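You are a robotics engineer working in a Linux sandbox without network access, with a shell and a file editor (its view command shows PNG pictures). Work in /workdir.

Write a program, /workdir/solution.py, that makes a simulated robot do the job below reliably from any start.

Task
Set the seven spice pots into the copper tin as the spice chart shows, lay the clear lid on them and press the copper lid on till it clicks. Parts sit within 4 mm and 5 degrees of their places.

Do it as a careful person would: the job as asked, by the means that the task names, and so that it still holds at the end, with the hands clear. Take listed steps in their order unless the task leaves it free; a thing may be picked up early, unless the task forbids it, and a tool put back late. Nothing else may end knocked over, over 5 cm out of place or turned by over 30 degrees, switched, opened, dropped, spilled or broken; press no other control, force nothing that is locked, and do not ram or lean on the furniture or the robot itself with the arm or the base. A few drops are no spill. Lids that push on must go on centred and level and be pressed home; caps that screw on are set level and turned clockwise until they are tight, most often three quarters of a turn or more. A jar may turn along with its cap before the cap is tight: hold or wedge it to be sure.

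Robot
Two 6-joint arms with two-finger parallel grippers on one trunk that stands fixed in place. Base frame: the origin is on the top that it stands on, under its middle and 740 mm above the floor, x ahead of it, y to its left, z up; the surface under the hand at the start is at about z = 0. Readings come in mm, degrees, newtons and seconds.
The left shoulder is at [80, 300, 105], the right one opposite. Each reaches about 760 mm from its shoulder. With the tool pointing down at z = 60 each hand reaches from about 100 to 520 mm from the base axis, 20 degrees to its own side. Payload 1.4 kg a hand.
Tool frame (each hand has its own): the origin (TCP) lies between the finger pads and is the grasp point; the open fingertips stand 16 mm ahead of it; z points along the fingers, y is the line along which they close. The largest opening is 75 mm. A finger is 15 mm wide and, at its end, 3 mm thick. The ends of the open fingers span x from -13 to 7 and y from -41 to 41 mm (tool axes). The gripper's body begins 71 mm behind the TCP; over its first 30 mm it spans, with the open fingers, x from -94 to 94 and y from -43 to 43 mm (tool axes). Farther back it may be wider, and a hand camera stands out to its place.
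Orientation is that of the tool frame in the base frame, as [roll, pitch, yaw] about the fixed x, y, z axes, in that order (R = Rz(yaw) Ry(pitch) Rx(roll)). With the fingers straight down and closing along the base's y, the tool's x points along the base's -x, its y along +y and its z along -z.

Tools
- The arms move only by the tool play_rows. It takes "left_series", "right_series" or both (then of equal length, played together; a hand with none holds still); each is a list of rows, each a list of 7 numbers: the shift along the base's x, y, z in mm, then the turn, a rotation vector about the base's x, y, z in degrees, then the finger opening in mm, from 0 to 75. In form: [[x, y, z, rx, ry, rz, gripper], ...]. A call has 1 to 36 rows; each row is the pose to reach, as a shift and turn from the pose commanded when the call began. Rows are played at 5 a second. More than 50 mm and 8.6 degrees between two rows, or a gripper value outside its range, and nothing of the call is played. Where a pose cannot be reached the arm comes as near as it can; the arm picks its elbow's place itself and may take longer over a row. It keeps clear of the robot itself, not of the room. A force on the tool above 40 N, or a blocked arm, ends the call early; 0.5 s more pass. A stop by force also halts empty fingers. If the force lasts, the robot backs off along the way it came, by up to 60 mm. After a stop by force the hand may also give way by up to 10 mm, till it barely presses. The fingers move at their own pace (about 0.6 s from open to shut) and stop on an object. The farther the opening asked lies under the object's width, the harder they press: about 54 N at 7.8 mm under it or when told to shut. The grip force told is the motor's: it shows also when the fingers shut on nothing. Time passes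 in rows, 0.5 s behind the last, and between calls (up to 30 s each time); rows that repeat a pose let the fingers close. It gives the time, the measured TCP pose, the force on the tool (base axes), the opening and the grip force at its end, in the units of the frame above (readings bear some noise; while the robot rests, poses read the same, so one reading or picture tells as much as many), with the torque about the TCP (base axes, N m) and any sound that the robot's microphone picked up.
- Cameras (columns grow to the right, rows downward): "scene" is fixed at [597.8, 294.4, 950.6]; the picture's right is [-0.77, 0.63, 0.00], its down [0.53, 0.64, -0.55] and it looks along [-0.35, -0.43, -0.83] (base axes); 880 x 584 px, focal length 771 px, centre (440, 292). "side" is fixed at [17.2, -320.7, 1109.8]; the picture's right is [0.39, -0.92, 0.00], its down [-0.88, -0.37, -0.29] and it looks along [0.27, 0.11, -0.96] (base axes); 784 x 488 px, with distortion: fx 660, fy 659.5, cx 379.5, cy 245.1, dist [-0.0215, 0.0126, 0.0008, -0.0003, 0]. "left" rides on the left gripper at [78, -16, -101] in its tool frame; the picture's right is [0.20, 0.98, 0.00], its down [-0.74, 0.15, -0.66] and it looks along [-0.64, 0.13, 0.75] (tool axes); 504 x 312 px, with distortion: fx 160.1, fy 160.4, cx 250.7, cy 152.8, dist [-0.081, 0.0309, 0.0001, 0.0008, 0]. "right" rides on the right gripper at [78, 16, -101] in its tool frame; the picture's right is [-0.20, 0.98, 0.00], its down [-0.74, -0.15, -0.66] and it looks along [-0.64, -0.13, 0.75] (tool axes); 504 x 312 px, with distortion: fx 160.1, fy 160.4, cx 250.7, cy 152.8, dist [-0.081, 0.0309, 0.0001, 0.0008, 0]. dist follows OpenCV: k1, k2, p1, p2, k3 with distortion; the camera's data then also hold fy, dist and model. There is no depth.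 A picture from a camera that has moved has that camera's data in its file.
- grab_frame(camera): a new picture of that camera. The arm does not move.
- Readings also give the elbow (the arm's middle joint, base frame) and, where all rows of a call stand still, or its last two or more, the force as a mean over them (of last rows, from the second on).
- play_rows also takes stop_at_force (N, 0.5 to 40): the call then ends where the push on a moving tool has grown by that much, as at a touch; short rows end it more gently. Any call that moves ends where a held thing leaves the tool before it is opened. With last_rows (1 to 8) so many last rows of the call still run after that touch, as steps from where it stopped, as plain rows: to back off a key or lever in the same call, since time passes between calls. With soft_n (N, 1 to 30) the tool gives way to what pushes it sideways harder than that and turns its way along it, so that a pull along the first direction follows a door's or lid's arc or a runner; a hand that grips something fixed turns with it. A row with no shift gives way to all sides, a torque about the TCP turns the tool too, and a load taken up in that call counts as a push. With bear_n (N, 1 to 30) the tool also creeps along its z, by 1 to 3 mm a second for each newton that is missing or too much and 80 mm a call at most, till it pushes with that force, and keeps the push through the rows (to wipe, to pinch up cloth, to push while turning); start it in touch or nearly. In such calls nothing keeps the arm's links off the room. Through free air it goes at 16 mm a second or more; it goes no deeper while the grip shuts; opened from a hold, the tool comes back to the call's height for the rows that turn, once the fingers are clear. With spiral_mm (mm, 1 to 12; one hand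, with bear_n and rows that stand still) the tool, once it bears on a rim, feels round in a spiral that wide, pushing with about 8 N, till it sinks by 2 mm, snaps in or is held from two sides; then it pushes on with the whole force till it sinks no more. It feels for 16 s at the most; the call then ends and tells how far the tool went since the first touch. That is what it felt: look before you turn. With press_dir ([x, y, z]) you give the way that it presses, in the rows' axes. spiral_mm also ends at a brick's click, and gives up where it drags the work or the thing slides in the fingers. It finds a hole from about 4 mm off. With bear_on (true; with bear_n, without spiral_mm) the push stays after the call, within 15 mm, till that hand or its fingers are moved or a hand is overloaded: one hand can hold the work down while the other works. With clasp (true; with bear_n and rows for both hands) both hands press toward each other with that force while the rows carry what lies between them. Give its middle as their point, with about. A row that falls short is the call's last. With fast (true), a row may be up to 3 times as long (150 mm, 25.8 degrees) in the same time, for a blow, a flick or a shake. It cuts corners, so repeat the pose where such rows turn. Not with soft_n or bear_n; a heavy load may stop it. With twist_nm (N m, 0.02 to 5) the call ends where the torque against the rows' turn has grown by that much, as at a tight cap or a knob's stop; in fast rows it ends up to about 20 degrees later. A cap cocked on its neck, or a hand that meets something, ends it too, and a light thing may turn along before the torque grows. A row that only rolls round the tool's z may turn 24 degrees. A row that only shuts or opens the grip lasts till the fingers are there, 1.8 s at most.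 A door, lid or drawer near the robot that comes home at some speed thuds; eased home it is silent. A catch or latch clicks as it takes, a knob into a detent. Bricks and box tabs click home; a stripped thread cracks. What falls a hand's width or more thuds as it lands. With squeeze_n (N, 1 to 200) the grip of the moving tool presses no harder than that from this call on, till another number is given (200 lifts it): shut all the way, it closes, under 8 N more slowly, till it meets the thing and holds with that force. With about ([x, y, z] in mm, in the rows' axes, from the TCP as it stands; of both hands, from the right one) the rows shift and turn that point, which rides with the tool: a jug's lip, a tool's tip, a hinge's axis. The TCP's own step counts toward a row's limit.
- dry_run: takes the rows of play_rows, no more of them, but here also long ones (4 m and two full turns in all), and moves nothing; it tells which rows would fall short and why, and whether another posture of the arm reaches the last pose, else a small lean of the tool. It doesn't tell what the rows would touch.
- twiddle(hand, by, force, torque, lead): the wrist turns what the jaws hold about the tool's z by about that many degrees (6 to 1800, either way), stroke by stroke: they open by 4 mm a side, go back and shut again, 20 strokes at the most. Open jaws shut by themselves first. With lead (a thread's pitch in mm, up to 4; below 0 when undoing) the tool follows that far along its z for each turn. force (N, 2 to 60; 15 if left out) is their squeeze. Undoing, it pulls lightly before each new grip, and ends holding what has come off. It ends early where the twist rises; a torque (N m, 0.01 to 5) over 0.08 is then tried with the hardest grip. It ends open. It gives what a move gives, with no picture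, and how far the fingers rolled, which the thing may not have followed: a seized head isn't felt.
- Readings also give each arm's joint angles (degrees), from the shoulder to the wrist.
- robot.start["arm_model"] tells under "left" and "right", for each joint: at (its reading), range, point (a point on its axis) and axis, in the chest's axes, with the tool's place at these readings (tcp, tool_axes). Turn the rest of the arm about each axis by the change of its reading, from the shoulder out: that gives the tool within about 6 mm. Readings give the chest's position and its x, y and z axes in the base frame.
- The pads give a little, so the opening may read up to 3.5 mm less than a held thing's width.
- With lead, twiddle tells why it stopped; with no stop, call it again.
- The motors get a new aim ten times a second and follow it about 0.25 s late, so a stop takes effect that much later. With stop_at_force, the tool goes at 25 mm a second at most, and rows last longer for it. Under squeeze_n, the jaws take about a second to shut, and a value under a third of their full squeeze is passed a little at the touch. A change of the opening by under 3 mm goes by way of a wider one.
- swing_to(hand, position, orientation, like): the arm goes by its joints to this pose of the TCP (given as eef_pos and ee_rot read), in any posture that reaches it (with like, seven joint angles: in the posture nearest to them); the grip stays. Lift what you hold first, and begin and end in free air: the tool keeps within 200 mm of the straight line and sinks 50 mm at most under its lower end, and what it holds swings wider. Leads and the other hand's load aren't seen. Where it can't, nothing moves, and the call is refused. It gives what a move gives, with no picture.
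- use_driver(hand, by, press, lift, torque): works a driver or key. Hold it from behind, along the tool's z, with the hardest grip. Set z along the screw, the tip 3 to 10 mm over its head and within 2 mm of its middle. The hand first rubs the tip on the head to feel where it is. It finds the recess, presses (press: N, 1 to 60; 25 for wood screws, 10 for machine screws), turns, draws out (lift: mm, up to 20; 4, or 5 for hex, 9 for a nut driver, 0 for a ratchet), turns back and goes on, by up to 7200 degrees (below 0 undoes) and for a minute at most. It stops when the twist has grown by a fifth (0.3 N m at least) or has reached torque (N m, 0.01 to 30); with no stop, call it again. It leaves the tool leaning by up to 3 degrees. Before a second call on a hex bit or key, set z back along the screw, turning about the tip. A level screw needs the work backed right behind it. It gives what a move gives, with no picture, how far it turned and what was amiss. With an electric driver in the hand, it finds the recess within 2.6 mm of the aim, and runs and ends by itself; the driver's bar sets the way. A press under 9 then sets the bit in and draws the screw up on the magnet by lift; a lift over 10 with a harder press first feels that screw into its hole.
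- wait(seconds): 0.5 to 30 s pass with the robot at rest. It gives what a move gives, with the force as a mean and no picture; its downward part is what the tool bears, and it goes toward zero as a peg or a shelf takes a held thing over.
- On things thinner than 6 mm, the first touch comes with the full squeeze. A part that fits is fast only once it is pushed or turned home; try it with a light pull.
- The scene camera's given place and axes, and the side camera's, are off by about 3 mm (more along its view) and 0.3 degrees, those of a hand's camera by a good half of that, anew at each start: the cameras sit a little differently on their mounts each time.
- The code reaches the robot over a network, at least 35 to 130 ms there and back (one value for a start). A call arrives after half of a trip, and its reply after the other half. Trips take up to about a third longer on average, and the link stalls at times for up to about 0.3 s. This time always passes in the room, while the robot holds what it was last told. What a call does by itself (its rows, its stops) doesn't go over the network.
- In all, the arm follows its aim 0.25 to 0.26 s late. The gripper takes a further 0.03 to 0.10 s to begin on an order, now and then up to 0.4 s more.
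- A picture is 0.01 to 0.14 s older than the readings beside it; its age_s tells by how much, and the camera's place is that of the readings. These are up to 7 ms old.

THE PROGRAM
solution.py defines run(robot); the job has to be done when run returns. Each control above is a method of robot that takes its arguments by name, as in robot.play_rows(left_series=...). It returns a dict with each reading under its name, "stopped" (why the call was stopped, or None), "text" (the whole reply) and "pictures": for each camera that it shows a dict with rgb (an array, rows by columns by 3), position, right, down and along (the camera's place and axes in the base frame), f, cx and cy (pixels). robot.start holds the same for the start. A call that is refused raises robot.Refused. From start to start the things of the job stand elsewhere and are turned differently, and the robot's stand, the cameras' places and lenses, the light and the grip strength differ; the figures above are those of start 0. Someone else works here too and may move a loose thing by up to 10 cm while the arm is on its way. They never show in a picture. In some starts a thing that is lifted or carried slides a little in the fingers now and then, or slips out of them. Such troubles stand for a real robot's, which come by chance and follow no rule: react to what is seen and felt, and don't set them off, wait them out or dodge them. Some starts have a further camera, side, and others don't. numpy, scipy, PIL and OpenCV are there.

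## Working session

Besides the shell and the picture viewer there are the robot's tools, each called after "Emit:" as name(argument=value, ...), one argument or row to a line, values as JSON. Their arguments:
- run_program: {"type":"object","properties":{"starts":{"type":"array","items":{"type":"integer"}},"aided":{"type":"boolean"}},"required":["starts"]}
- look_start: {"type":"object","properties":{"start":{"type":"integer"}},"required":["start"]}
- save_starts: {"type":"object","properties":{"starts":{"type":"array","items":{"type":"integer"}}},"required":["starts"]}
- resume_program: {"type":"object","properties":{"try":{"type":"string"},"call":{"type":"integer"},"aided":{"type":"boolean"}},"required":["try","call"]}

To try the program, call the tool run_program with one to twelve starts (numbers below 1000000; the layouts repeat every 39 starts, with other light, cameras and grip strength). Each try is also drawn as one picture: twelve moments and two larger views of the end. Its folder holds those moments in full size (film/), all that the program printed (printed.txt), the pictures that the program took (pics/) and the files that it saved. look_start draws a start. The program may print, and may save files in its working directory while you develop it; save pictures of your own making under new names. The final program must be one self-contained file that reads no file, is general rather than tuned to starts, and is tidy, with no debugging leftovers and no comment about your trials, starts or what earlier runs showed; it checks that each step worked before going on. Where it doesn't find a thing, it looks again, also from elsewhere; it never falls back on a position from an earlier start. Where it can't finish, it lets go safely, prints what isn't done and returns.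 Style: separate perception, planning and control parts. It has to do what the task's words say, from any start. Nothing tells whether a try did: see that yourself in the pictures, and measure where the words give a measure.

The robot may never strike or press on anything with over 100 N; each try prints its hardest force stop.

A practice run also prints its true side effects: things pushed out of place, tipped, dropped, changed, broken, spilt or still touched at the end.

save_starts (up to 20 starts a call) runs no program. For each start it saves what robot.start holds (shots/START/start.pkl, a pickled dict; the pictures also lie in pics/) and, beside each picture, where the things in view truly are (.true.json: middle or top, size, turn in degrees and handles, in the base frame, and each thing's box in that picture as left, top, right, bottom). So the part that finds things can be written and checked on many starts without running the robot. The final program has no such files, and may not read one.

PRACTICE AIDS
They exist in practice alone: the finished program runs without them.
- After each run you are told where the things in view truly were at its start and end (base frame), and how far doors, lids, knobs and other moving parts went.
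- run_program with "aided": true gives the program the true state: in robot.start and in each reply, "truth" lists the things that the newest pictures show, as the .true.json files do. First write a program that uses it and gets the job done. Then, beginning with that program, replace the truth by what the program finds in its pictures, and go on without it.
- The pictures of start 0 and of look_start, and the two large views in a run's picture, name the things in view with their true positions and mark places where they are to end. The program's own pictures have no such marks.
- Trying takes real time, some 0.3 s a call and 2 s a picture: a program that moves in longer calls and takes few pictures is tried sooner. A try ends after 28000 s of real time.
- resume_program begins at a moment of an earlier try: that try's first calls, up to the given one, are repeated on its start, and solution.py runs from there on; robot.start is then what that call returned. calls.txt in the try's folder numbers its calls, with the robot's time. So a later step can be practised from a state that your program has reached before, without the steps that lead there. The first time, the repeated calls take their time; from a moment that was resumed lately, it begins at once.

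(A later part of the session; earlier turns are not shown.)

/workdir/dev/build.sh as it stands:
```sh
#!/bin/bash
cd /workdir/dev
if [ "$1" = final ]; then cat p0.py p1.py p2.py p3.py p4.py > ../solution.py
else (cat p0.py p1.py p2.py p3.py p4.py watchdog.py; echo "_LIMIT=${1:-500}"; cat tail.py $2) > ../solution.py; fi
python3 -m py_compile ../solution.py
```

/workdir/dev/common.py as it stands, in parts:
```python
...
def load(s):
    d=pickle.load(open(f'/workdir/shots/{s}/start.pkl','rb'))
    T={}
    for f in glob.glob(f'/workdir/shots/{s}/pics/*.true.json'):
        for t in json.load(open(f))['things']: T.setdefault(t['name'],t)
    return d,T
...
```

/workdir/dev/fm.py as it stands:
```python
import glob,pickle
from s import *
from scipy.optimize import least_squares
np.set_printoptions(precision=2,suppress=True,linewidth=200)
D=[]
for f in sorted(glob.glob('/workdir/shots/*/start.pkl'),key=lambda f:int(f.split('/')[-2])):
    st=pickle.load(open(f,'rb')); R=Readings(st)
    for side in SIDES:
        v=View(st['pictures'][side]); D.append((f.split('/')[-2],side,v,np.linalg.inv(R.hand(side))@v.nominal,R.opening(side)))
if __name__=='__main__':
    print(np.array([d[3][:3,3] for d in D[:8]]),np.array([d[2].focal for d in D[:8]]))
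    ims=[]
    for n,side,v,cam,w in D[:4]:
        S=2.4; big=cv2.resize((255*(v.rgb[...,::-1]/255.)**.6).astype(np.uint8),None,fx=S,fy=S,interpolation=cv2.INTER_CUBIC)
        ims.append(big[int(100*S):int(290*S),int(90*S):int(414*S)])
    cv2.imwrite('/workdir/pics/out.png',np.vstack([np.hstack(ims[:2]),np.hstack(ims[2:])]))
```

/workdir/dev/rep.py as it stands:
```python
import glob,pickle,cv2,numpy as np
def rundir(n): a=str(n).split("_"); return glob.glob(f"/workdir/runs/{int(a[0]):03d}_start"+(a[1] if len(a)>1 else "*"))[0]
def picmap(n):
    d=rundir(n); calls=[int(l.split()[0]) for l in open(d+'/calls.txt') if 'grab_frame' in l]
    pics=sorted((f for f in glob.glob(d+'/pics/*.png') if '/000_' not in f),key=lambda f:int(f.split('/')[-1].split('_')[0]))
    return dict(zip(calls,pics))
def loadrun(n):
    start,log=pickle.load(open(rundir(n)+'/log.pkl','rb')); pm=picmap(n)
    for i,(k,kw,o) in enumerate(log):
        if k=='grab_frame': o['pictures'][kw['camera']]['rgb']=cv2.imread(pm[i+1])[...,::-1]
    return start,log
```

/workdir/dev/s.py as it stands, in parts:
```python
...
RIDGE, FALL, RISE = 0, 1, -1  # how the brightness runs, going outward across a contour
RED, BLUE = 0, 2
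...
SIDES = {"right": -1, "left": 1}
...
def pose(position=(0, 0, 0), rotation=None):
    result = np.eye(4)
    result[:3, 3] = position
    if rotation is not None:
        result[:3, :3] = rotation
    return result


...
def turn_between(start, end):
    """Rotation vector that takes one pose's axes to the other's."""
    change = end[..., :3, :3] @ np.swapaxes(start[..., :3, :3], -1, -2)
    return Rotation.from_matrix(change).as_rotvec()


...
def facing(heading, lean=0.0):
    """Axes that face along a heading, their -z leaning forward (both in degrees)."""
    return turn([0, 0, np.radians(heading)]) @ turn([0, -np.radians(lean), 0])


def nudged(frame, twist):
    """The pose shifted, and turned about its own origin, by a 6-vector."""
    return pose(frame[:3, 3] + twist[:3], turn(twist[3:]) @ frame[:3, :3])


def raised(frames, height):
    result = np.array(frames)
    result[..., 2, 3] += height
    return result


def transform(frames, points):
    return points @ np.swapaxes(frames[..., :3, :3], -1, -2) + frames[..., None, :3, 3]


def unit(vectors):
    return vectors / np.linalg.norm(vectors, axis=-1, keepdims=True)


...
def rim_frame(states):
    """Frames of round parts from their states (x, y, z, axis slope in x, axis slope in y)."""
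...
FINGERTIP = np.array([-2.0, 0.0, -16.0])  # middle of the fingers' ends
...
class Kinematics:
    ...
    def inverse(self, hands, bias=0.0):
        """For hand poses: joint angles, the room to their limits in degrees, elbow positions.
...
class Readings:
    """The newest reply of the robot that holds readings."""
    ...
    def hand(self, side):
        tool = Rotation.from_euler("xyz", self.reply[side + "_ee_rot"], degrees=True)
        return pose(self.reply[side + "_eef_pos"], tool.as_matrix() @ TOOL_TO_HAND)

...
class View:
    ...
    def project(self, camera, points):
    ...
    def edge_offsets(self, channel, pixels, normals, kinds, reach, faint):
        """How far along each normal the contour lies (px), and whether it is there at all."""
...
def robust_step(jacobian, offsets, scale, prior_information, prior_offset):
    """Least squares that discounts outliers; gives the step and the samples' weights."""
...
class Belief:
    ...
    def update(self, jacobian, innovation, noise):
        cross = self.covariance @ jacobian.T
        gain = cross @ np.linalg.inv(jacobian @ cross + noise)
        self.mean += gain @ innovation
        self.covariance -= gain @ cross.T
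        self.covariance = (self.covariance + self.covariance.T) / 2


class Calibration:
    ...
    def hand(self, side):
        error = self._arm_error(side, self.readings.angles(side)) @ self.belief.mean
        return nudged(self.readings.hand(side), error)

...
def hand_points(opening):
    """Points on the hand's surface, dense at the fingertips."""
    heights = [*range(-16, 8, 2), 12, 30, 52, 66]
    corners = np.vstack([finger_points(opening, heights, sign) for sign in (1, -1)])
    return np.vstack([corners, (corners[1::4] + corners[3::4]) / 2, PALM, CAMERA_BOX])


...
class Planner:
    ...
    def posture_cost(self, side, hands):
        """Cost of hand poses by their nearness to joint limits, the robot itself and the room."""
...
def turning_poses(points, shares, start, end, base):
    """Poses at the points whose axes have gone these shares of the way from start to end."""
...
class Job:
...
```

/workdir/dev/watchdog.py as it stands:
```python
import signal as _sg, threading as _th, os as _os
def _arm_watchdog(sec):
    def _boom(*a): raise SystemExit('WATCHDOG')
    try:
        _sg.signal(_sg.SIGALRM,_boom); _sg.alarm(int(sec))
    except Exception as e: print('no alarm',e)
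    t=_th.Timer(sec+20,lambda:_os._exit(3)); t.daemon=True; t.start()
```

View /workdir/pics/out.png

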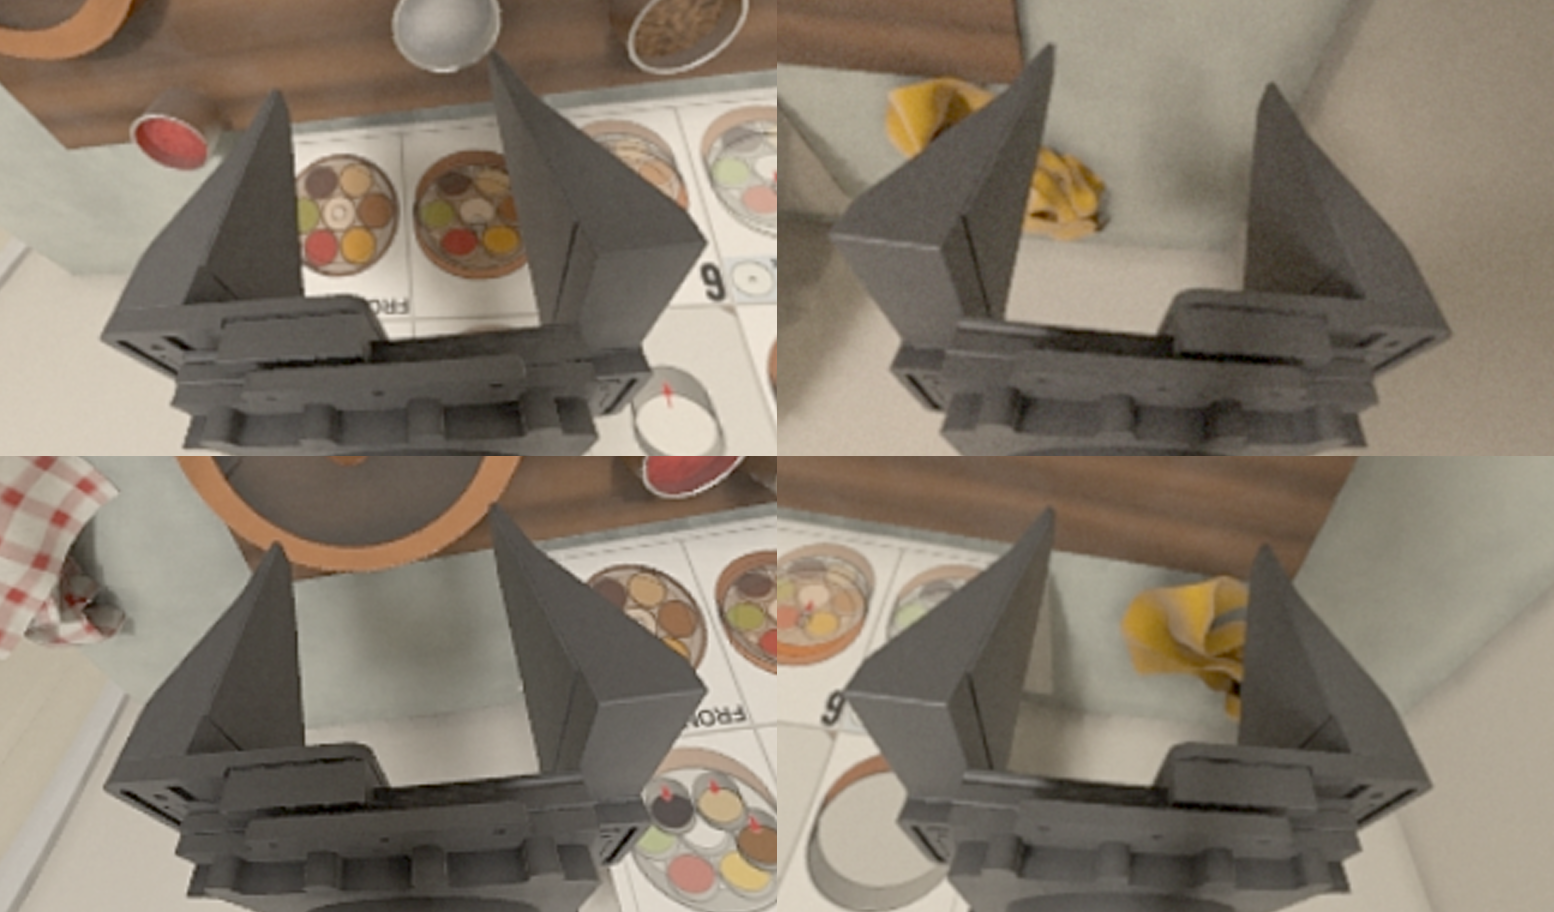

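```bash
cd /workdir/dev; cat > fm2.py <<'E'
from fm import *
# right-hand coordinates at full opening; ordered so that the bright side is on a fixed hand
E=np.array([[(-7,41,-11),(-7,58,48)],[(8,37.5,-10),(56,37.5,38)],[(-7,-41,-11),(-7,-53,34)],[(8,-37.5,-10),(56,-37.5,38)],[(0,59,52),(25,59,57)],[(-7,-55,44),(-7,-55,56)]],float)
v,cam=D[0][2],D[0][3]
# initial y (z for the fifth) from hand-picked pixels in picture 0
P=np.array([[(505,66),(694,224)],[(491,98),(535,305)],[(268,100),(165,228)],[(291,135),(303,285)],[(698,258),(650,325)],[(137,265),(106,330)]])/2.4+[90,100]
for i in range(len(E)):
    n=unit((P[i,1]-P[i,0])[::-1]*[1,-1]); ax=2 if i==4 else 1
    for e in range(2):
        d=np.eye(3)[ax]; E[i,e]+=d*least_squares(lambda t:[(v.project(cam,E[i,e]+d*t)-P[i,0])@n],[0.]).x
print(E)
SG=np.array([1,-1,-1,1,1,-1])
def measure(v,cam,side,w,E,reach):
    E=E.copy(); E[...,1]+=np.sign(E[...,1])*(w-75)/2; E=E*[1,-SIDES[side],1]
    pts=(E[:,:1]+np.linspace(0,1,14)[:,None]*(E[:,1:]-E[:,:1])); px=v.project(cam,pts)
    nr=unit(np.gradient(px,axis=1)[...,::-1]*[1,-1])*(SG*-SIDES[side])[:,None,None]
    pts,px,nr=pts.reshape(-1,3),px.reshape(-1,2),nr.reshape(-1,2)
    off,ok=v.edge_offsets(RED,px,nr,np.full(len(px),RISE),reach,False)
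    J=np.array([((v.project(nudged(cam,s),pts)-px)*nr).sum(1)/1e-3 for s in 1e-3*np.eye(6)]).T
    return off,ok,J
prior=np.diag(np.array([2,2,2,.01,.01,.01])**-2.)
for it in range(4):
    TW=[];RES=[];RAW=[]
    for n,side,v,cam,w in D:
        tw=np.zeros(6)
        for reach in (7,3,2):
            off,ok,J=measure(v,nudged(cam,tw),side,w,E,reach)
            st,wt=robust_step(J[ok],off[ok],.3*reach,prior/1.,-tw); tw=tw+st
        TW.append(tw); r=np.where(ok,off-J@st,np.nan); RES.append(r); RAW.append(r+J@tw)
    TW=np.array(TW); RES=np.array(RES); raw=np.nanmedian(RES,0)+np.nanmean(np.array(RAW)-RES,0)
    print('res',np.nanmedian(np.abs(RES)),np.isfinite(RES).mean(1).min()); S=[1,1,1,57,57,57]
    for k in (0,1): print(TW[k::2].mean(0)*S,TW[k::2].std(0)*S)
    v,cam=D[0][2],D[0][3]; raw=raw.reshape(len(E),14); t=np.linspace(0,1,14)[:,None]
    for i in range(len(E)):
        d=np.eye(3)[2 if i==4 else 1]; px=v.project(cam,E[i,0]+t*(E[i,1]-E[i,0])); nr=unit(np.gradient(px,axis=0)[:,::-1]*[1,-1])*SG[i]
        f=lambda q:((v.project(cam,E[i,0]+d*q[0]+t*(E[i,1]-E[i,0]+d*(q[1]-q[0])))-px)*nr).sum(1)-raw[i]
        E[i]+=d*least_squares(f,[0.,0]).x[:,None]
print(E.reshape(-1,6)); print(np.nanmedian(RES,0).reshape(len(E),14))
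G=np.array([d[3][:3,3] for d in D])
for k in (0,1): print('given',G[k::2].mean(0),G[k::2].std(0),'fit',(G+TW[:,:3])[k::2].mean(0),(G+TW[:,:3])[k::2].std(0))
for i in (0,3,5,10,23,29): print(i,TW[2*i]*S,TW[2*i+1]*S,open(f'/workdir/runs/014_start{i}/log.txt').read().split('\n')[-2])
E
timeout 200 python3 fm2.py 2>&1 | tail -36
```

```text
  [ 25.    59.    64.1 ]]

 [[ -7.   -61.55  44.  ]
  [ -7.   -61.2   56.  ]]]
res 0.31468768285790905 0.7738095238095238
[-0.23 -0.95  1.77 -0.18  0.09 -0.3 ] [1.49 0.93 1.29 0.12 0.12 0.16]
[-0.29  0.99  0.76  0.25  0.15  0.23] [1.62 0.87 1.25 0.12 0.14 0.14]
res 0.2530689960865514 0.7738095238095238
[ 0.09 -0.01  0.65  0.05  0.02 -0.03] [1.49 0.93 1.26 0.13 0.12 0.15]
[ 0.04  0.02 -0.33  0.03  0.11 -0.03] [1.61 0.88 1.21 0.11 0.12 0.15]
res 0.24898185205649334 0.7738095238095238
[ 0.01 -0.05  0.64  0.08 -0.01 -0.01] [1.49 0.93 1.25 0.13 0.12 0.15]
[-0.03  0.04 -0.36  0.01  0.08 -0.04] [1.61 0.89 1.19 0.11 0.12 0.15]
res 0.25282178852033627 0.7738095238095238
[ 0.   -0.07  0.63  0.07 -0.02 -0.  ] [1.49 0.93 1.25 0.13 0.12 0.15]
[-0.04  0.06 -0.36  0.01  0.07 -0.05] [1.61 0.88 1.19 0.11 0.12 0.15]
[[ -7.    38.15 -11.    -7.    58.35  48.  ]
 [  8.    37.14 -10.    56.    40.44  38.  ]
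 [ -7.   -38.54 -11.    -7.   -52.04  34.  ]
 [  8.   -36.83 -10.    56.   -40.68  38.  ]
 [  0.    59.    64.76  25.    59.    64.87]
 [ -7.   -57.91  44.    -7.   -59.96  56.  ]]
[[ 1.77  1.52  0.88 -0.07 -0.94 -1.65 -1.47 -1.14 -0.8  -0.38  0.01  0.46  0.97  1.37]
 [-0.44 -0.16  0.07  0.15  0.13  0.09  0.07  0.04  0.03 -0.03 -0.03 -0.05 -0.11 -0.12]
 [ 1.01  0.71  0.39  0.11 -0.22 -0.62 -0.99 -1.04 -0.78 -0.44 -0.09  0.21  0.6   0.99]
 [-0.15 -0.14  0.18  0.17  0.09  0.15  0.09 -0.02 -0.02 -0.07 -0.2  -0.22 -0.07  0.25]
 [ 0.08  0.05  0.06  0.06  0.02  0.01 -0.    0.01 -0.02 -0.03 -0.09 -0.11 -0.08 -0.11]
 [-0.56 -0.36 -0.15  0.04  0.18  0.28  0.33  0.33  0.31  0.21  0.04 -0.14 -0.35 -0.53]]
given [-77.8   16.08  99.77] [0.76 0.73 0.19] fit [-77.8   16.01 100.4 ] [1.36 0.95 1.22]
given [-77.7  -16.13 101.21] [0.45 0.47 0.16] fit [-77.74 -16.07 100.85] [1.64 0.92 1.19]
0 [ 0.81  0.88 -0.89  0.28  0.06  0.2 ] [ 2.65  0.79 -2.17 -0.11 -0.03 -0.04] mount [ 0.6  1.3 -1.8] [4.  0.4 0.4]
3 [ 0.08 -0.42  2.22  0.05 -0.16 -0.15] [0.55 0.37 0.2  0.05 0.05 0.1 ] mount [-1.2 -0.6 -0.5] [ 1.5  0.2 -0.2]
5 [-1.92  0.95  2.12  0.18  0.09 -0.  ] [-0.71 -1.92  0.88 -0.29  0.06 -0.2 ] mount [-3.   1.2 -0.1] [ 0.6 -2.8  0.4]
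10 [-1.81  0.27  3.09  0.04 -0.11 -0.09] [ 0.35 -0.19 -1.31  0.03  0.25 -0.19] mount [-2.5  0.2  0.4] [ 0.3 -0.8 -1.7]
23 [-0.68  0.79  2.73  0.05  0.   -0.11] [ 0.62 -0.03 -0.75 -0.08  0.08 -0.05] mount [-0.6  1.4  1.1] [ 0.7 -0.5 -2. ]
29 [ 0.88  1.23  0.93  0.28 -0.12  0.1 ] [ 0.63  1.54 -1.08  0.15 -0.11  0.07] mount [0.2 1.6 0.1] [ 1.5  0.9 -2.7]
```

```bash
cd /workdir/dev; python3 - <<'E'
s=open('fm2.py').read()
a=s.index("E=np.array([[(-7,41"); b=s.index("def measure")
s=s[:a]+'''E=np.array([[-7,39.5,-11,-7,44.3,10],[-7,46,14,-7,59,48],[56,40.4,38,8,37.1,-10],[-7,-44,9,-7,-39.3,-11],[-7,-52.7,34,-7,-45.3,14],[8,-36.8,-10,56,-40.7,38],[0,59,64.8,25,59,64.8]]).reshape(-1,2,3)
SG=np.ones(7)
'''+s[b:]
s=s.replace("2 if i==4 else 1","2 if i==6 else 1")
open('fm2.py','w').write(s)
E
timeout 200 python3 fm2.py 2>&1 | tail -25
```

```text
res 0.11908597753462459 0.8163265306122449
[ 0.01 -0.19  0.66  0.11 -0.03  0.01] [1.48 0.97 1.32 0.11 0.12 0.15]
[-0.12  0.03 -0.41  0.04  0.03 -0.06] [1.59 0.88 1.27 0.12 0.11 0.15]
[[ -7.    40.28 -11.    -7.    43.96  10.  ]
 [ -7.    45.16  14.    -7.    59.33  48.  ]
 [ 56.    40.44  38.     8.    37.13 -10.  ]
 [ -7.   -43.54   9.    -7.   -39.82 -11.  ]
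 [ -7.   -53.18  34.    -7.   -44.78  14.  ]
 [  8.   -36.82 -10.    56.   -40.74  38.  ]
 [  0.    59.    64.75  25.    59.    64.86]]
[[-0.08 -0.03 -0.01  0.04  0.08  0.1   0.07  0.02  0.01  0.02  0.07  0.12  0.1   0.16]
 [-0.03 -0.08 -0.05 -0.05 -0.05 -0.05 -0.05 -0.03 -0.02  0.04  0.04  0.03  0.03  0.03]
 [-0.09 -0.1  -0.03 -0.    0.01  0.02  0.05  0.1   0.13  0.13  0.2   0.1  -0.13 -0.4 ]
 [-0.06 -0.   -0.01 -0.01 -0.01  0.03  0.02  0.03  0.01 -0.02 -0.01 -0.03 -0.04 -0.01]
 [-0.01 -0.   -0.   -0.02 -0.03 -0.05 -0.01  0.   -0.   -0.01 -0.03 -0.04 -0.02  0.01]
 [-0.17 -0.14  0.13  0.16  0.05  0.12  0.04 -0.03 -0.06 -0.1  -0.26 -0.27 -0.18  0.28]
 [ 0.08  0.02  0.02  0.04  0.   -0.01  0.    0.01 -0.01 -0.04 -0.05 -0.09 -0.06 -0.08]]
given [-77.8   16.08  99.77] [0.76 0.73 0.19] fit [-77.79  15.88 100.43] [1.36 0.95 1.29]
given [-77.7  -16.13 101.21] [0.45 0.47 0.16] fit [-77.82 -16.1  100.8 ] [1.63 0.93 1.26]
0 [ 0.68  1.1  -0.85  0.15  0.11  0.21] [ 2.27  0.45 -2.51  0.11 -0.21 -0.07] mount [ 0.6  1.3 -1.8] [4.  0.4 0.4]
3 [ 0.16 -0.64  2.51  0.15 -0.01 -0.14] [0.46 0.41 0.29 0.02 0.1  0.11] mount [-1.2 -0.6 -0.5] [ 1.5  0.2 -0.2]
5 [-2.07  0.87  2.    0.22  0.   -0.  ] [-0.68 -2.11  1.   -0.25  0.15 -0.17] mount [-3.   1.2 -0.1] [ 0.6 -2.8  0.4]
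10 [-1.66  0.12  3.24  0.08 -0.06 -0.09] [ 0.09 -0.35 -1.56  0.16  0.1  -0.22] mount [-2.5  0.2  0.4] [ 0.3 -0.8 -1.7]
23 [-0.78  0.66  2.7   0.08 -0.05 -0.09] [ 0.5  -0.01 -0.93 -0.04 -0.05 -0.08] mount [-0.6  1.4  1.1] [ 0.7 -0.5 -2. ]
29 [ 0.86  1.13  0.91  0.32 -0.15  0.1 ] [ 0.57  1.5  -0.98  0.19 -0.05  0.06] mount [0.2 1.6 0.1] [ 1.5  0.9 -2.7]
```

```bash
cd /workdir/dev; python3 - <<'E'
from rep import *
from s import *
np.set_printoptions(precision=2,suppress=True,linewidth=200)
for r in ('14_10','14_5','14_29'):
    start,log=pickle.load(open(rundir(r)+'/log.pkl','rb')); last=start; A={'left':[],'right':[]}
    for k,kw,o in log:
        if k=='play_rows': last=o
        if k=='grab_frame' and kw['camera'] in A:
            c=kw['camera']; A[c].append(np.linalg.inv(Readings(last).hand(c))@np.r_[o['pictures'][c]['position'],1])
    for c in A: print(r,c,(np.linalg.inv(Readings(start).hand(c))@np.r_[start['pictures'][c]['position'],1])[:3],np.mean(A[c],0)[:3],np.std(A[c],0)[:3])
print(o.keys() if k=='grab_frame' else [x for k,_,x in log if k=='grab_frame'][0].keys())
E
```

```text
14_10 left [-77.98 -16.54 101.29] [-77.54 -16.38 101.15] [0.36 0.33 0.18]
14_10 right [-78.13  16.32 100.1 ] [-78.16  16.26 100.04] [0.68 0.6  0.29]
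14_5 left [-77.12 -16.36 101.52] [-77.09 -15.78 101.12] [0.25 0.34 0.17]
14_5 right [-78.68  15.31  99.57] [-78.41  15.41  99.78] [0.74 0.77 0.29]
14_29 left [-77.43 -16.66 101.32] [-77.27 -15.8  101.2 ] [0.33 0.45 0.18]
14_29 right [-78.54  15.12  99.46] [-78.71  15.33  99.95] [0.5  0.45 0.31]
dict_keys(['stopped', 'text', 'taken', 'truth', 'pictures'])
```

```bash
cd /workdir/dev; cat e4.py | head -40; cat t3.py; grep DRY ../runs/014_start3/log.txt | head -3; python3 - <<'E'
import json,glob,pickle,numpy as np
for i in range(39):
    T={}
    for f in glob.glob(f'/workdir/shots/{i}/pics/*.true.json'):
        j=json.load(open(f)); j=j if isinstance(j,list) else j['things']
        T.update({t['name']:t for t in j})
    for n,t in T.items():
        if 'pot' in n:
            c=np.array(t['centre']); d=np.hypot(c[0]-80,abs(c[1])-300)
            if d<130: print(i,n,c,round(d),t.get('tilt'))
st=pickle.load(open('/workdir/shots/3/start.pkl','rb')); m=st['arm_model']['right']; print(m['range'],m['point'],m['tcp'])
from rep import *
s,log=pickle.load(open(rundir('14_3')+'/log.pkl','rb'))
print([o['text'] for k,_,o in log if k=='dry_run' and 'short' in o['text']][-1])
E
```

```text
def _run(robot):
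    job=Job(robot); rd=job.scene.readings; rng=np.random.default_rng(int(robot.start['pictures']['scene']['rgb'].sum())%10000); out=[]; t0=_tm.time()
    for it in range(6000):
        if _tm.time()-t0>100: break
        side=['right','left'][it%2]; k=job.planner.arms[side]; sg=SIDES[side]; u=rng.random()
        if u<0.7:
            r=rng.uniform(70,170); az=np.radians(rng.uniform(-70,80))*-sg; p=k.base+r*np.array([np.cos(az),np.sin(az)])
        elif u<0.85: p=np.array([rng.uniform(90,140),rng.uniform(-100,100)])
        else: p=np.array([rng.uniform(105,200),-sg*rng.uniform(130,300)])
        h=pose([*p,35],facing(rng.uniform(-180,180),rng.choice([0,10,20,28,36,-12,-24,-36,-48])))
        q,room,el=k.inverse(np.array([h,raised(h,75)]))
        if room.min()<1: continue
        o=rd.hand(side); path=travel_path(o,raised(h,75),k.base,38)
        path=[path[int(i)] for i in np.linspace(0,len(path)-1,9)[1:]]+[raised(h,z) for z in np.arange(70,-1,-5)]
        rows=[[*map(float,p[:3,3]-o[:3,3]),*map(float,np.degrees(turn_between(o,p))),74.] for p in path]
        if np.abs(np.diff(np.array(rows)[:,3:6],axis=0)).max()>120: continue
        try: rep=robot.r.dry_run(**{side+'_series':rows})
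        except robot.Refused as e: rep={'text':'REF '+str(e)}
        out.append((side,np.array(path),{a:b for a,b in rep.items() if a!='pictures'}))
    _pk.dump(out,open('dry.pkl','wb')); print(len(out))
from t1 import *
exec(open('p2.py').read())
def truth_scene(s):
    d,T=load(s); sc,rd=mk(d)
    for n in SHAPES:
        t=T[TN[n]]; sh=SHAPES[n]; a=np.radians(t['tilt']); ax=np.array([-np.sin(a),0,np.cos(a)])
        sc.belief.reset(n,np.r_[t['centre']-ax*(sh.knob-sh.height)/2,ax[:2]/ax[2]],np.ones(5)); sc.known.add(n)
    return sc,Planner(sc,sc.calibration.arms)
if __name__=='__main__':
  for s in range(int(sys.argv[1]),39,2):
    sc,pl=truth_scene(s); o=f'{s}:'; t=time.time()
    for n in [*CHART,CLEAR_LID,COPPER_LID]:
        tg=place_of(n,sc.frame(TIN))
        for k in range(3):
            p=pl.plan(n,tg)
            if p is None: o+=f' {n[:3]} NONE'; break
            o+=f' {n[:3]} {p.side[0]}{np.degrees(np.arcsin(p.grasp[2,0])):.0f}/{p.cost:.1f}'
            if p.stopover is None: break
            o+='>>'; sc.belief.reset(n,rim_state(p.stopover),np.ones(5))
        sc.belief.reset(n,rim_state(tg),np.ones(5))
    print(o,round(time.time()-t))
DRY 195 right hand would fall short: row 1, 2, 3, 4 (row 1: the arm would meet the robot's body; short by 14.0 mm and 0.0 degrees; no clear posture reaches th
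DRY 198 right hand would fall short: row 1, 2, 3, 4 (row 1: the arm would meet the robot's body; short by 14.0 mm and 3.0 degrees; no clear posture reaches th
DRY 201 right hand would fall short: row 1, 2, 3, 4 (row 1: the arm would meet the robot's body; short by 16.0 mm and 5.0 degrees; no clear posture reaches th
1 cumin pot [ 185. -257.   28.] 113 0
3 salt pot [ 145. -243.   24.] 86 17
3 mustard pot [ 142. -340.   24.] 74 15
4 mustard pot [ 148. -244.   25.] 88 19
5 mustard pot [ 186. -269.   28.] 110 0
6 mustard pot [ 150. -391.   25.] 115 21
10 dry mango pot [118. 181.  18.] 125 0
11 fennel pot [ 160. -237.   28.] 102 0
11 mustard pot [ 145. -360.   25.] 88 18
15 fennel pot [137. 217.  23.] 101 13
21 cumin pot [ 197. -349.   28.] 127 0
23 mustard pot [ 140. -403.   23.] 119 14
23 cumin pot [ 149. -248.   25.] 86 20
30 cumin pot [ 164. -225.   28.] 113 0
31 mustard pot [ 193. -357.   28.] 127 0
32 turmeric pot [144. 231.  24.] 94 16
33 mustard pot [ 134. -214.   24.] 102 16
34 mustard pot [ 130. -211.   18.] 102 0
35 salt pot [ 181. -293.   28.] 101 0
35 dry mango pot [165. 233.  28.] 108 0
36 mustard pot [ 118. -182.   18.] 124 0
36 dry mango pot [163. 239.  28.] 103 0
37 mustard pot [ 165. -378.   28.] 115 0
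38 fennel pot [123. 195.  18.] 113 0
[[-148.0, 173.0], [-88.0, 118.0], [0.0, 0.0], [2.0, 175.0], [-88.0, 88.0], [2.0, 178.0], [-118.0, 118.0]] [[60.0, -300.0, -40.9], [80.0, -299.9, 0.0], [80.0, -299.9, 0.0], [190.9, -299.4, 239.6], [441.7, -298.3, 266.3], [481.7, -298.2, 192.6], [442.4, -298.2, 157.0]] [399.1, -297.4, 25.8]
right hand would fall short: row 1, 2, 3, 4 (row 1: the arm would meet the robot's body; short by 17.0 mm and 7.0 degrees; no clear posture reaches the last pose from here; it does with the tool turned by [0.0, 30.0, -1.0] degrees about the base axes)
```

```bash
cd /workdir/dev; cat > e7.py <<'E'

def _run(robot):
    job=Job(robot); rd=job.scene.readings; rng=np.random.default_rng(int(robot.start['pictures']['scene']['rgb'].sum())%10000); out=[]; t0=_tm.time()
    POTS=[(142,-340,24,15),(142,-340,24,15),(145,-243,24,17),(145,-360,25,18),(181,-293,28,0),(150,-391,25,21),(160,-237,28,0),(186,-269,28,0),(140,-403,23,14)]
    side='right'; k=job.planner.arms[side]; o=rd.hand(side)
    for it in range(20000):
        if _tm.time()-t0>110: break
        P=POTS[rng.integers(len(POTS))]; a=np.radians(P[3]); ax=np.array([-np.sin(a),0,np.cos(a)])
        f=rim_frame(np.r_[P[:3]+ax*18,ax[:2]/ax[2]]); lean=rng.choice([0,14,28,40,52,-12,-24,-36,-48]); hd=rng.uniform(-180,180)
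        h=f@pose(rotation=facing(hd))@pose([0,0,-11]-facing(0,lean)@FINGERTIP,facing(0,lean))
        q,room,el=k.inverse(np.array([h,raised(h,30)]))
        if room.min()<1 or transform(h,hand_points(70))[:,2].min()<12: continue
        e=raised(h,75); sh=np.linspace(0,1,9)[1:]
        path=list(turning_poses(o[:3,3]+sh[:,None]*(e[:3,3]-o[:3,3]),sh,o,e,k.base))+[raised(h,z) for z in np.arange(60,-1,-15)]
        rows=[[*map(float,p[:3,3]-o[:3,3]),*map(float,np.degrees(turn_between(o,p))),70.] for p in path]
        if np.abs(np.diff(np.array(rows)[:,3:6],axis=0)).max()>120:
            for i in range(1,len(rows)):
                v=np.array(rows[i][3:6])
                if np.abs(v-rows[i-1][3:6]).max()>120: rows[i][3:6]=list(map(float,v-360*unit(v)))
        try: rep=robot.r.dry_run(**{side+'_series':rows})
        except robot.Refused as e: rep={'text':'REF '+str(e)}
        out.append((side,np.array(path),{a:b for a,b in rep.items() if a not in('pictures','truth')},P,lean,hd,np.degrees(q[0]),job.planner.posture_cost(side,h)))
    _pk.dump(out,open('dry.pkl','wb')); print(len(out))
E
./build.sh 200 e7.py; cat t7.py
```

```text
from t4 import *
import re,collections
exec(open('p2.py').read())
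D=pickle.load(open(rundir(13)+'/dry.pkl','rb')); d,_=pickle.load(open(rundir(13)+'/log.pkl','rb')); K={s:Kinematics(d,s) for s in SIDES}
H=[];Y=[];E=[];B=[];Q=[];why=collections.Counter()
for side,path,rep in D:
    t=rep['text']; bad=set(); m=re.search(r'short: row ([\d, ]+) \(row \d+: ([^;]*)',t)
    if m:
        bad=set(map(int,m[1].split(','))); why[m[2]]+=1
        if 'body' not in m[2]: continue
    q,room,el=K[side].inverse(path)
    for i in [i for i in range(8,23) if not bad or i+1<min(bad) or (i+1<=min(bad)+1 and min(bad)>8) or (i==22 and 'no clear' in t)]: H.append(path[i]);Y.append(i+1 not in bad);E.append(el[i]);B.append(K[side].base);Q.append(q[i])
H,Y,E,B,Q=map(np.array,(H,Y,E,B,Q)); print(why,len(Y),Y.mean())
near=np.linalg.norm(H[:,:2,3]-B,axis=1)<172; mast=~near&(np.abs(H[:,1,3])<=100)
def report(g,tag):
    for n,m in(('own',near),('mast',mast),('other',~near&~mast)):
        print(tag,n,m.sum(),'ok gap pct',np.percentile(g[m&Y],[0,1,5,20]) if (m&Y).any() else '','bad',np.percentile(g[m&~Y],[80,95,99,100]) if (m&~Y).any() else '',(m&~Y).sum())
P=transform(H,Planner.BULK); B3=np.c_[B,np.full(len(B),105)]
caps=[*MAST,(B3[:,None],E[:,None],45.)]+[(np.r_[a.base,0],np.r_[a.base,105],52.) for a in K.values()]
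report(np.min([distance_to_capsule(P,*c).min(-1) for c in caps],0),'old')

x0=np.array([12,40,69,30, 66,40,69,30, -85,10,105,24, 0,38,-10,8, 20,45,30,18, 0,5,130,40, 60,5,120,35,  60,95,42,0,  50,10,30,120.])
az=np.arctan2(*(H[:,:2,3]+(H[:,:3,:3]@K['left']._wrist)[:,:2]-B).T[::-1]); U=np.c_[np.cos(az),np.sin(az),0*az]
def gap(x):
    S=x[:28].reshape(-1,4); S=np.vstack([S,S*[1,-1,1,1]]); P=transform(H,S[:,:3]); b=np.c_[B,np.zeros(len(B))][:,None]; p=x[28:]
    G=[distance_to_capsule(P,b,b+[0,0,p[1]],p[0]),distance_to_capsule(P,b+[0,0,105]+U[:,None]*p[3],E[:,None],p[2]),distance_to_capsule(P,(0,0,-5),(0,0,p[5]),p[4]),distance_to_capsule(P,(0,0,0),(0,0,p[7]),p[6])]
    return (np.min(G,0)-S[:,3]).min(1)
from scipy.optimize import minimize
w=np.where(Y,1,3.)*(near|mast)
f=lambda x: (w*np.logaddexp(0,-np.where(Y,1,-1)*gap(x)/2)).mean()+1e-5*((x-x0)**2).sum()
r=minimize(f,x0,method='L-BFGS-B',options=dict(eps=.05,maxiter=60)); print(r.fun,r.x[:28].reshape(-1,4).round().tolist(),r.x[28:].round()); g=gap(r.x); report(g,'new'); print(((g>0)!=Y)[near].mean(),K['left']._wrist)
```

Emit:
run_program(
  starts=[3,5,10],
  aided=true,
)

```text
start 3: the program ran to its end; ended at 57 s after 522 calls; force stops 0; side effects: none; picture: runs/024_start3/film.png
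truly, at the start (base frame, mm): copper spice tin middle [290.0, -100.0, 33.0], turned -90.0 degrees; salt pot middle [145.0, -243.0, 24.0], turned -75.0 degrees; turmeric pot middle [457.0, 44.0, 28.0], turned -125.0 degrees; chilli pot middle [457.0, -162.0, 28.0], turned 15.0 degrees; fennel pot middle [130.0, -122.0, 18.0], turned 166.0 degrees; mustard pot middle [142.0, -340.0, 24.0], turned -92.0 degrees; dry mango pot middle [146.0, 3.0, 25.0], turned 102.0 degrees; cumin pot middle [372.0, -250.0, 28.0], turned -90.0 degrees; clear inner lid middle [274.0, 212.0, 19.0], turned -7.0 degrees; copper window lid middle [310.0, -405.0, 32.0], turned -90.0 degrees; saffron napkin middle [596.0, 291.0, 18.0], its own corners [[677.0, 376.0, 1.0], [582.0, 344.0, 1.0], [526.0, 293.0, 1.0], [648.0, 209.0, 2.0]], 30% lying open; teak board middle [330.0, -100.0, 5.0], turned -90.0 degrees; spice chart middle [610.0, -100.0, 133.0], turned -90.0 degrees; red checked tea towel middle [409.0, -645.0, 27.0], its own corners [[535.0, -681.0, 5.0], [433.0, -644.0, 1.0], [270.0, -605.0, 3.0], [407.0, -572.0, 1.0]], 18% lying open
truly, at the end (base frame, mm): copper spice tin middle [290.0, -100.0, 33.0], turned -90.0 degrees; salt pot middle [145.0, -243.0, 24.0], turned -75.0 degrees; turmeric pot middle [457.0, 44.0, 28.0], turned -125.0 degrees; chilli pot middle [457.0, -162.0, 28.0], turned 15.0 degrees; fennel pot middle [130.0, -122.0, 18.0], turned 166.0 degrees; mustard pot middle [142.0, -340.0, 24.0], turned -92.0 degrees; dry mango pot middle [146.0, 3.0, 25.0], turned 102.0 degrees; cumin pot middle [372.0, -250.0, 28.0], turned -90.0 degrees; clear inner lid middle [274.0, 212.0, 19.0], turned -7.0 degrees; copper window lid middle [310.0, -405.0, 32.0],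 turned -90.0 degrees; saffron napkin middle [596.0, 291.0, 18.0], its own corners [[677.0, 376.0, 1.0], [582.0, 344.0, 1.0], [526.0, 293.0, 1.0], [648.0, 209.0, 2.0]], 30% lying open; teak board middle [330.0, -100.0, 5.0], turned -90.0 degrees; spice chart middle [610.0, -100.0, 133.0], turned -90.0 degrees; red checked tea towel middle [409.0, -645.0, 27.0], its own corners [[535.0, -681.0, 5.0], [433.0, -644.0, 1.0], [270.0, -605.0, 3.0], [407.0, -572.0, 1.0]], 18% lying open
522
real 110 cpu 4

start 5: the program ran to its end; ended at 33 s after 583 calls; force stops 0; side effects: none; picture: runs/024_start5/film.png
truly, at the start (base frame, mm): copper spice tin middle [290.0, -100.0, 33.0], turned -90.0 degrees; salt pot middle [288.0, -250.0, 28.0], turned -90.0 degrees; turmeric pot middle [349.0, 80.0, 28.0], turned 14.0 degrees; chilli pot middle [454.0, -119.0, 28.0], turned 146.0 degrees; fennel pot middle [137.0, -154.0, 23.0], turned -56.0 degrees; mustard pot middle [186.0, -269.0, 28.0], turned -4.0 degrees; dry mango pot middle [113.0, 71.0, 18.0], turned -138.0 degrees; cumin pot middle [125.0, -60.0, 18.0], turned 48.0 degrees; clear inner lid middle [291.0, 275.0, 19.0], turned -132.0 degrees; copper window lid middle [310.0, -405.0, 32.0], turned -90.0 degrees; saffron napkin middle [596.0, 291.0, 18.0], its own corners [[677.0, 376.0, 1.0], [582.0, 344.0, 1.0], [526.0, 293.0, 1.0], [648.0, 209.0, 2.0]], 30% lying open; teak board middle [330.0, -100.0, 5.0], turned -90.0 degrees; spice chart middle [618.0, -136.0, 133.0], turned -88.0 degrees; red checked tea towel middle [409.0, -645.0, 27.0], its own corners [[535.0, -681.0, 5.0], [433.0, -644.0, 1.0], [270.0, -605.0, 3.0], [407.0, -572.0, 1.0]], 18% lying open
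truly, at the end (base frame, mm): copper spice tin middle [290.0, -100.0, 33.0], turned -90.0 degrees; salt pot middle [288.0, -250.0, 28.0], turned -90.0 degrees; turmeric pot middle [349.0, 80.0, 28.0], turned 14.0 degrees; chilli pot middle [454.0, -119.0, 28.0], turned 146.0 degrees; fennel pot middle [137.0, -154.0, 23.0], turned -56.0 degrees; mustard pot middle [186.0, -269.0, 28.0], turned -4.0 degrees; dry mango pot middle [113.0, 71.0, 18.0], turned -138.0 degrees; cumin pot middle [125.0, -60.0, 18.0], turned 48.0 degrees; clear inner lid middle [291.0, 275.0, 19.0], turned -132.0 degrees; copper window lid middle [310.0, -405.0, 32.0], turned -90.0 degrees; saffron napkin middle [596.0, 291.0, 18.0], its own corners [[677.0, 376.0, 1.0], [582.0, 344.0, 1.0], [526.0, 293.0, 1.0], [648.0, 209.0, 2.0]], 30% lying open; teak board middle [330.0, -100.0, 5.0], turned -90.0 degrees; spice chart middle [618.0, -136.0, 133.0], turned -88.0 degrees; red checked tea towel middle [409.0, -645.0, 27.0], its own corners [[535.0, -681.0, 5.0], [433.0, -644.0, 1.0], [270.0, -605.0, 3.0], [407.0, -572.0, 1.0]], 18% lying open
583
real 110 cpu 4

start 10: the program ran to its end; ended at 61 s after 484 calls; force stops 0; side effects: none; picture: runs/024_start10/film.png
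truly, at the start (base frame, mm): copper spice tin middle [290.0, 0.0, 33.0], turned -90.0 degrees; salt pot middle [118.0, -109.0, 18.0], turned 0.0 degrees; turmeric pot middle [372.0, 150.0, 28.0], turned -90.0 degrees; chilli pot middle [432.0, 63.0, 28.0], turned 90.0 degrees; fennel pot middle [126.0, 42.0, 18.0], turned -98.0 degrees; mustard pot middle [343.0, -170.0, 28.0], turned 108.0 degrees; dry mango pot middle [118.0, 181.0, 18.0], turned -91.0 degrees; cumin pot middle [437.0, -171.0, 28.0], turned 116.0 degrees; clear inner lid middle [323.0, 351.0, 19.0], turned 11.0 degrees; copper window lid middle [326.0, -333.0, 32.0], turned 2.0 degrees; saffron napkin middle [596.0, 391.0, 18.0], its own corners [[677.0, 476.0, 1.0], [582.0, 444.0, 1.0], [526.0, 393.0, 1.0], [648.0, 309.0, 2.0]], 30% lying open; red checked tea towel middle [409.0, -545.0, 27.0], its own corners [[535.0, -581.0, 5.0], [433.0, -544.0, 1.0], [270.0, -505.0, 3.0], [407.0, -472.0, 1.0]], 18% lying open; teak board middle [330.0, 0.0, 5.0], turned -90.0 degrees; spice chart middle [620.0, -51.0, 133.0], turned -90.0 degrees
truly, at the end (base frame, mm): copper spice tin middle [290.0, 0.0, 33.0], turned -90.0 degrees; salt pot middle [118.0, -109.0, 18.0], turned 0.0 degrees; turmeric pot middle [372.0, 150.0, 28.0], turned -90.0 degrees; chilli pot middle [432.0, 63.0, 28.0], turned 90.0 degrees; fennel pot middle [126.0, 42.0, 18.0], turned -98.0 degrees; mustard pot middle [343.0, -170.0, 28.0], turned 108.0 degrees; dry mango pot middle [118.0, 181.0, 18.0], turned -91.0 degrees; cumin pot middle [437.0, -171.0, 28.0], turned 116.0 degrees; clear inner lid middle [323.0, 351.0, 19.0], turned 11.0 degrees; copper window lid middle [326.0, -333.0, 32.0], turned 2.0 degrees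; saffron napkin middle [596.0, 391.0, 18.0], its own corners [[677.0, 476.0, 1.0], [582.0, 444.0, 1.0], [526.0, 393.0, 1.0], [648.0, 309.0, 2.0]], 30% lying open; red checked tea towel middle [409.0, -545.0, 27.0], its own corners [[535.0, -581.0, 5.0], [433.0, -544.0, 1.0], [270.0, -505.0, 3.0], [407.0, -472.0, 1.0]], 18% lying open; teak board middle [330.0, 0.0, 5.0], turned -90.0 degrees; spice chart middle [620.0, -51.0, 133.0], turned -90.0 degrees
484
real 110 cpu 4
```

```bash
cd /workdir/dev; cat > t10.py <<'E'
import glob,pickle,re,collections,numpy as np
D=sum((pickle.load(open(f,'rb')) for f in glob.glob('/workdir/runs/024*/dry.pkl')),[])
M=collections.defaultdict(lambda:collections.defaultdict(lambda:[' ']*45))
for side,path,rep,P,lean,hd,q,c in D:
    t=rep['text']; m=re.search(r'short: row ([\d, ]+) ',t); bad=set(map(int,m[1].split(','))) if m else set()
    ch='R' if t.startswith('REF') else 'O' if not bad&set(range(8,14)) else 'o' if 13 not in bad else '.' if 'no clear' in t else 'a'
    M[P][lean][int((hd+180)/8)]=ch
for P in sorted(M,key=lambda P:np.hypot(P[0]-80,P[1]+300))[:7]:
    print(P,'az',round(np.degrees(np.arctan2(P[1]+300,P[0]-80))))
    for l in sorted(M[P]): print(f'{l:4d}|'+''.join(M[P][l])+'|')
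print(collections.Counter(re.sub(r'[-\d.]+','#',r['text'].split(';',2)[-1])[:120] for _,_,r,*_ in D).most_common(6))
E
python3 t10.py
```

```text
(142, -340, 24, 15) az -33
 -48|             .   ooooo o .....               |
 -36|          ................ ..... ....        |
 -24|....... ... ... .. .... .. ... .. ..         |
 -12|     .................. ...... ....          |
   0|  ..... .... .... ....... . ..... ...        |
  14| ... ... .... .... .... ......               |
  28|          .. .. .                            |
(145, -243, 24, 17) az 41
 -48|              . a oo oo o   ooa              |
 -36|          .... ....     O    . .             |
 -24| .              ...  OOOO  ..    .... . .  ..|
 -12|           .. .. .. .  O   .  .. .... .. ..  |
   0|.          ..... .. .   ....    .. ..  .. .. |
  14|                  .   .   ... .    . ... .   |
  28|                            .. ...   ..      |
(145, -360, 25, 18) az -43
 -48|              o  o      o.  .                |
 -36|            .. ooo  O    .  ... . .          |
 -24| . ....  .   .. ...  . . . ... ..           .|
 -12|. .... . .  ....... ..... .... ..            |
   0|... .. .. .... .  .   ...... ..  .           |
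  14|. .......  ........       .                 .|
  28|      . .  . .   .                           |
(181, -293, 28, 0) az 4
 -48|  . . .. .a oooooo          oo    o. ..  ..  |
 -36|    ... .. oo o o ooooo    o o ooo  . . .    |
 -24|   . ....   OOOO  ooooooooooooOOO ...... .   |
 -12|     .     ...  OOOO O ..   O O  . ..  ..    |
   0|        . ....  O  OO  .....O ..  ....       |
  14|            ...   O  .  .... . ... ..        |
  28|           .. . ...     . .. .. ...          |
  40|              . ......  ..  . ..             |
  52|                        .                    |
(160, -237, 28, 0) az 38
 -48|.       .  ...a  o                 o.. ...   |
 -36|        ..  . .  o o oooo ooo ooooo..   .... |
 -24|.        . ..  .O Ooo o o oooo  oooO .... .. |
 -12|.       .. ...    O OOOOO O  .  O O   . .   .|
   0|         .  .     .  OO  ....  .OO .. .. . . |
  14|            ... . ..  OO.. ... ..  .    .    |
  28|              ....  .... ..... .   ..        |
  40|                  .. ..  ..  . . .           |
(186, -269, 28, 0) az 16
 -48|     .....oo ooooo             o  oo. .....  |
 -36|     ....  .oo oo    ooo   o o   o    .... . |
 -24|             OO O o  oo o o ooo OO   .....  .|
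 -12|     .    ..O  O  OOO OO  OOOOO OOOOO......  |
   0|        ..   .  OOOOOOO.  ...O O OO   . .    |
  14|          .O. .  OO    . .     .     ..      |
  28|            o ..  .      .. .. . .           |
  40|               . ... .... .  ... .           |
  52|                   ...   . .. .              |
(150, -391, 25, 21) az -52
 -48|              o ooo oooOOOOOa..              |
 -36|          o   o oo OO OO OO   ...            |
 -24| .    ..... O  . OO OOO        ....       . .|
 -12|....      . ... .. ..OOO. .  . . .         . |
   0|.   . .. ...   . . . .....  ...         .... |
  14|..  ...   . . .     .. . .                 . |
  28| . ......  .  ..    .. .                     |
  40|      .... .  .                              |
[(' no clear posture reaches the last pose from here)', 647), (' no clear posture reaches the last pose from here; it does with the tool turned by [#, #, #] degrees about the base axes', 567), (' another posture of the arm reaches the last pose)', 206), ('every row is in reach', 169)]
```

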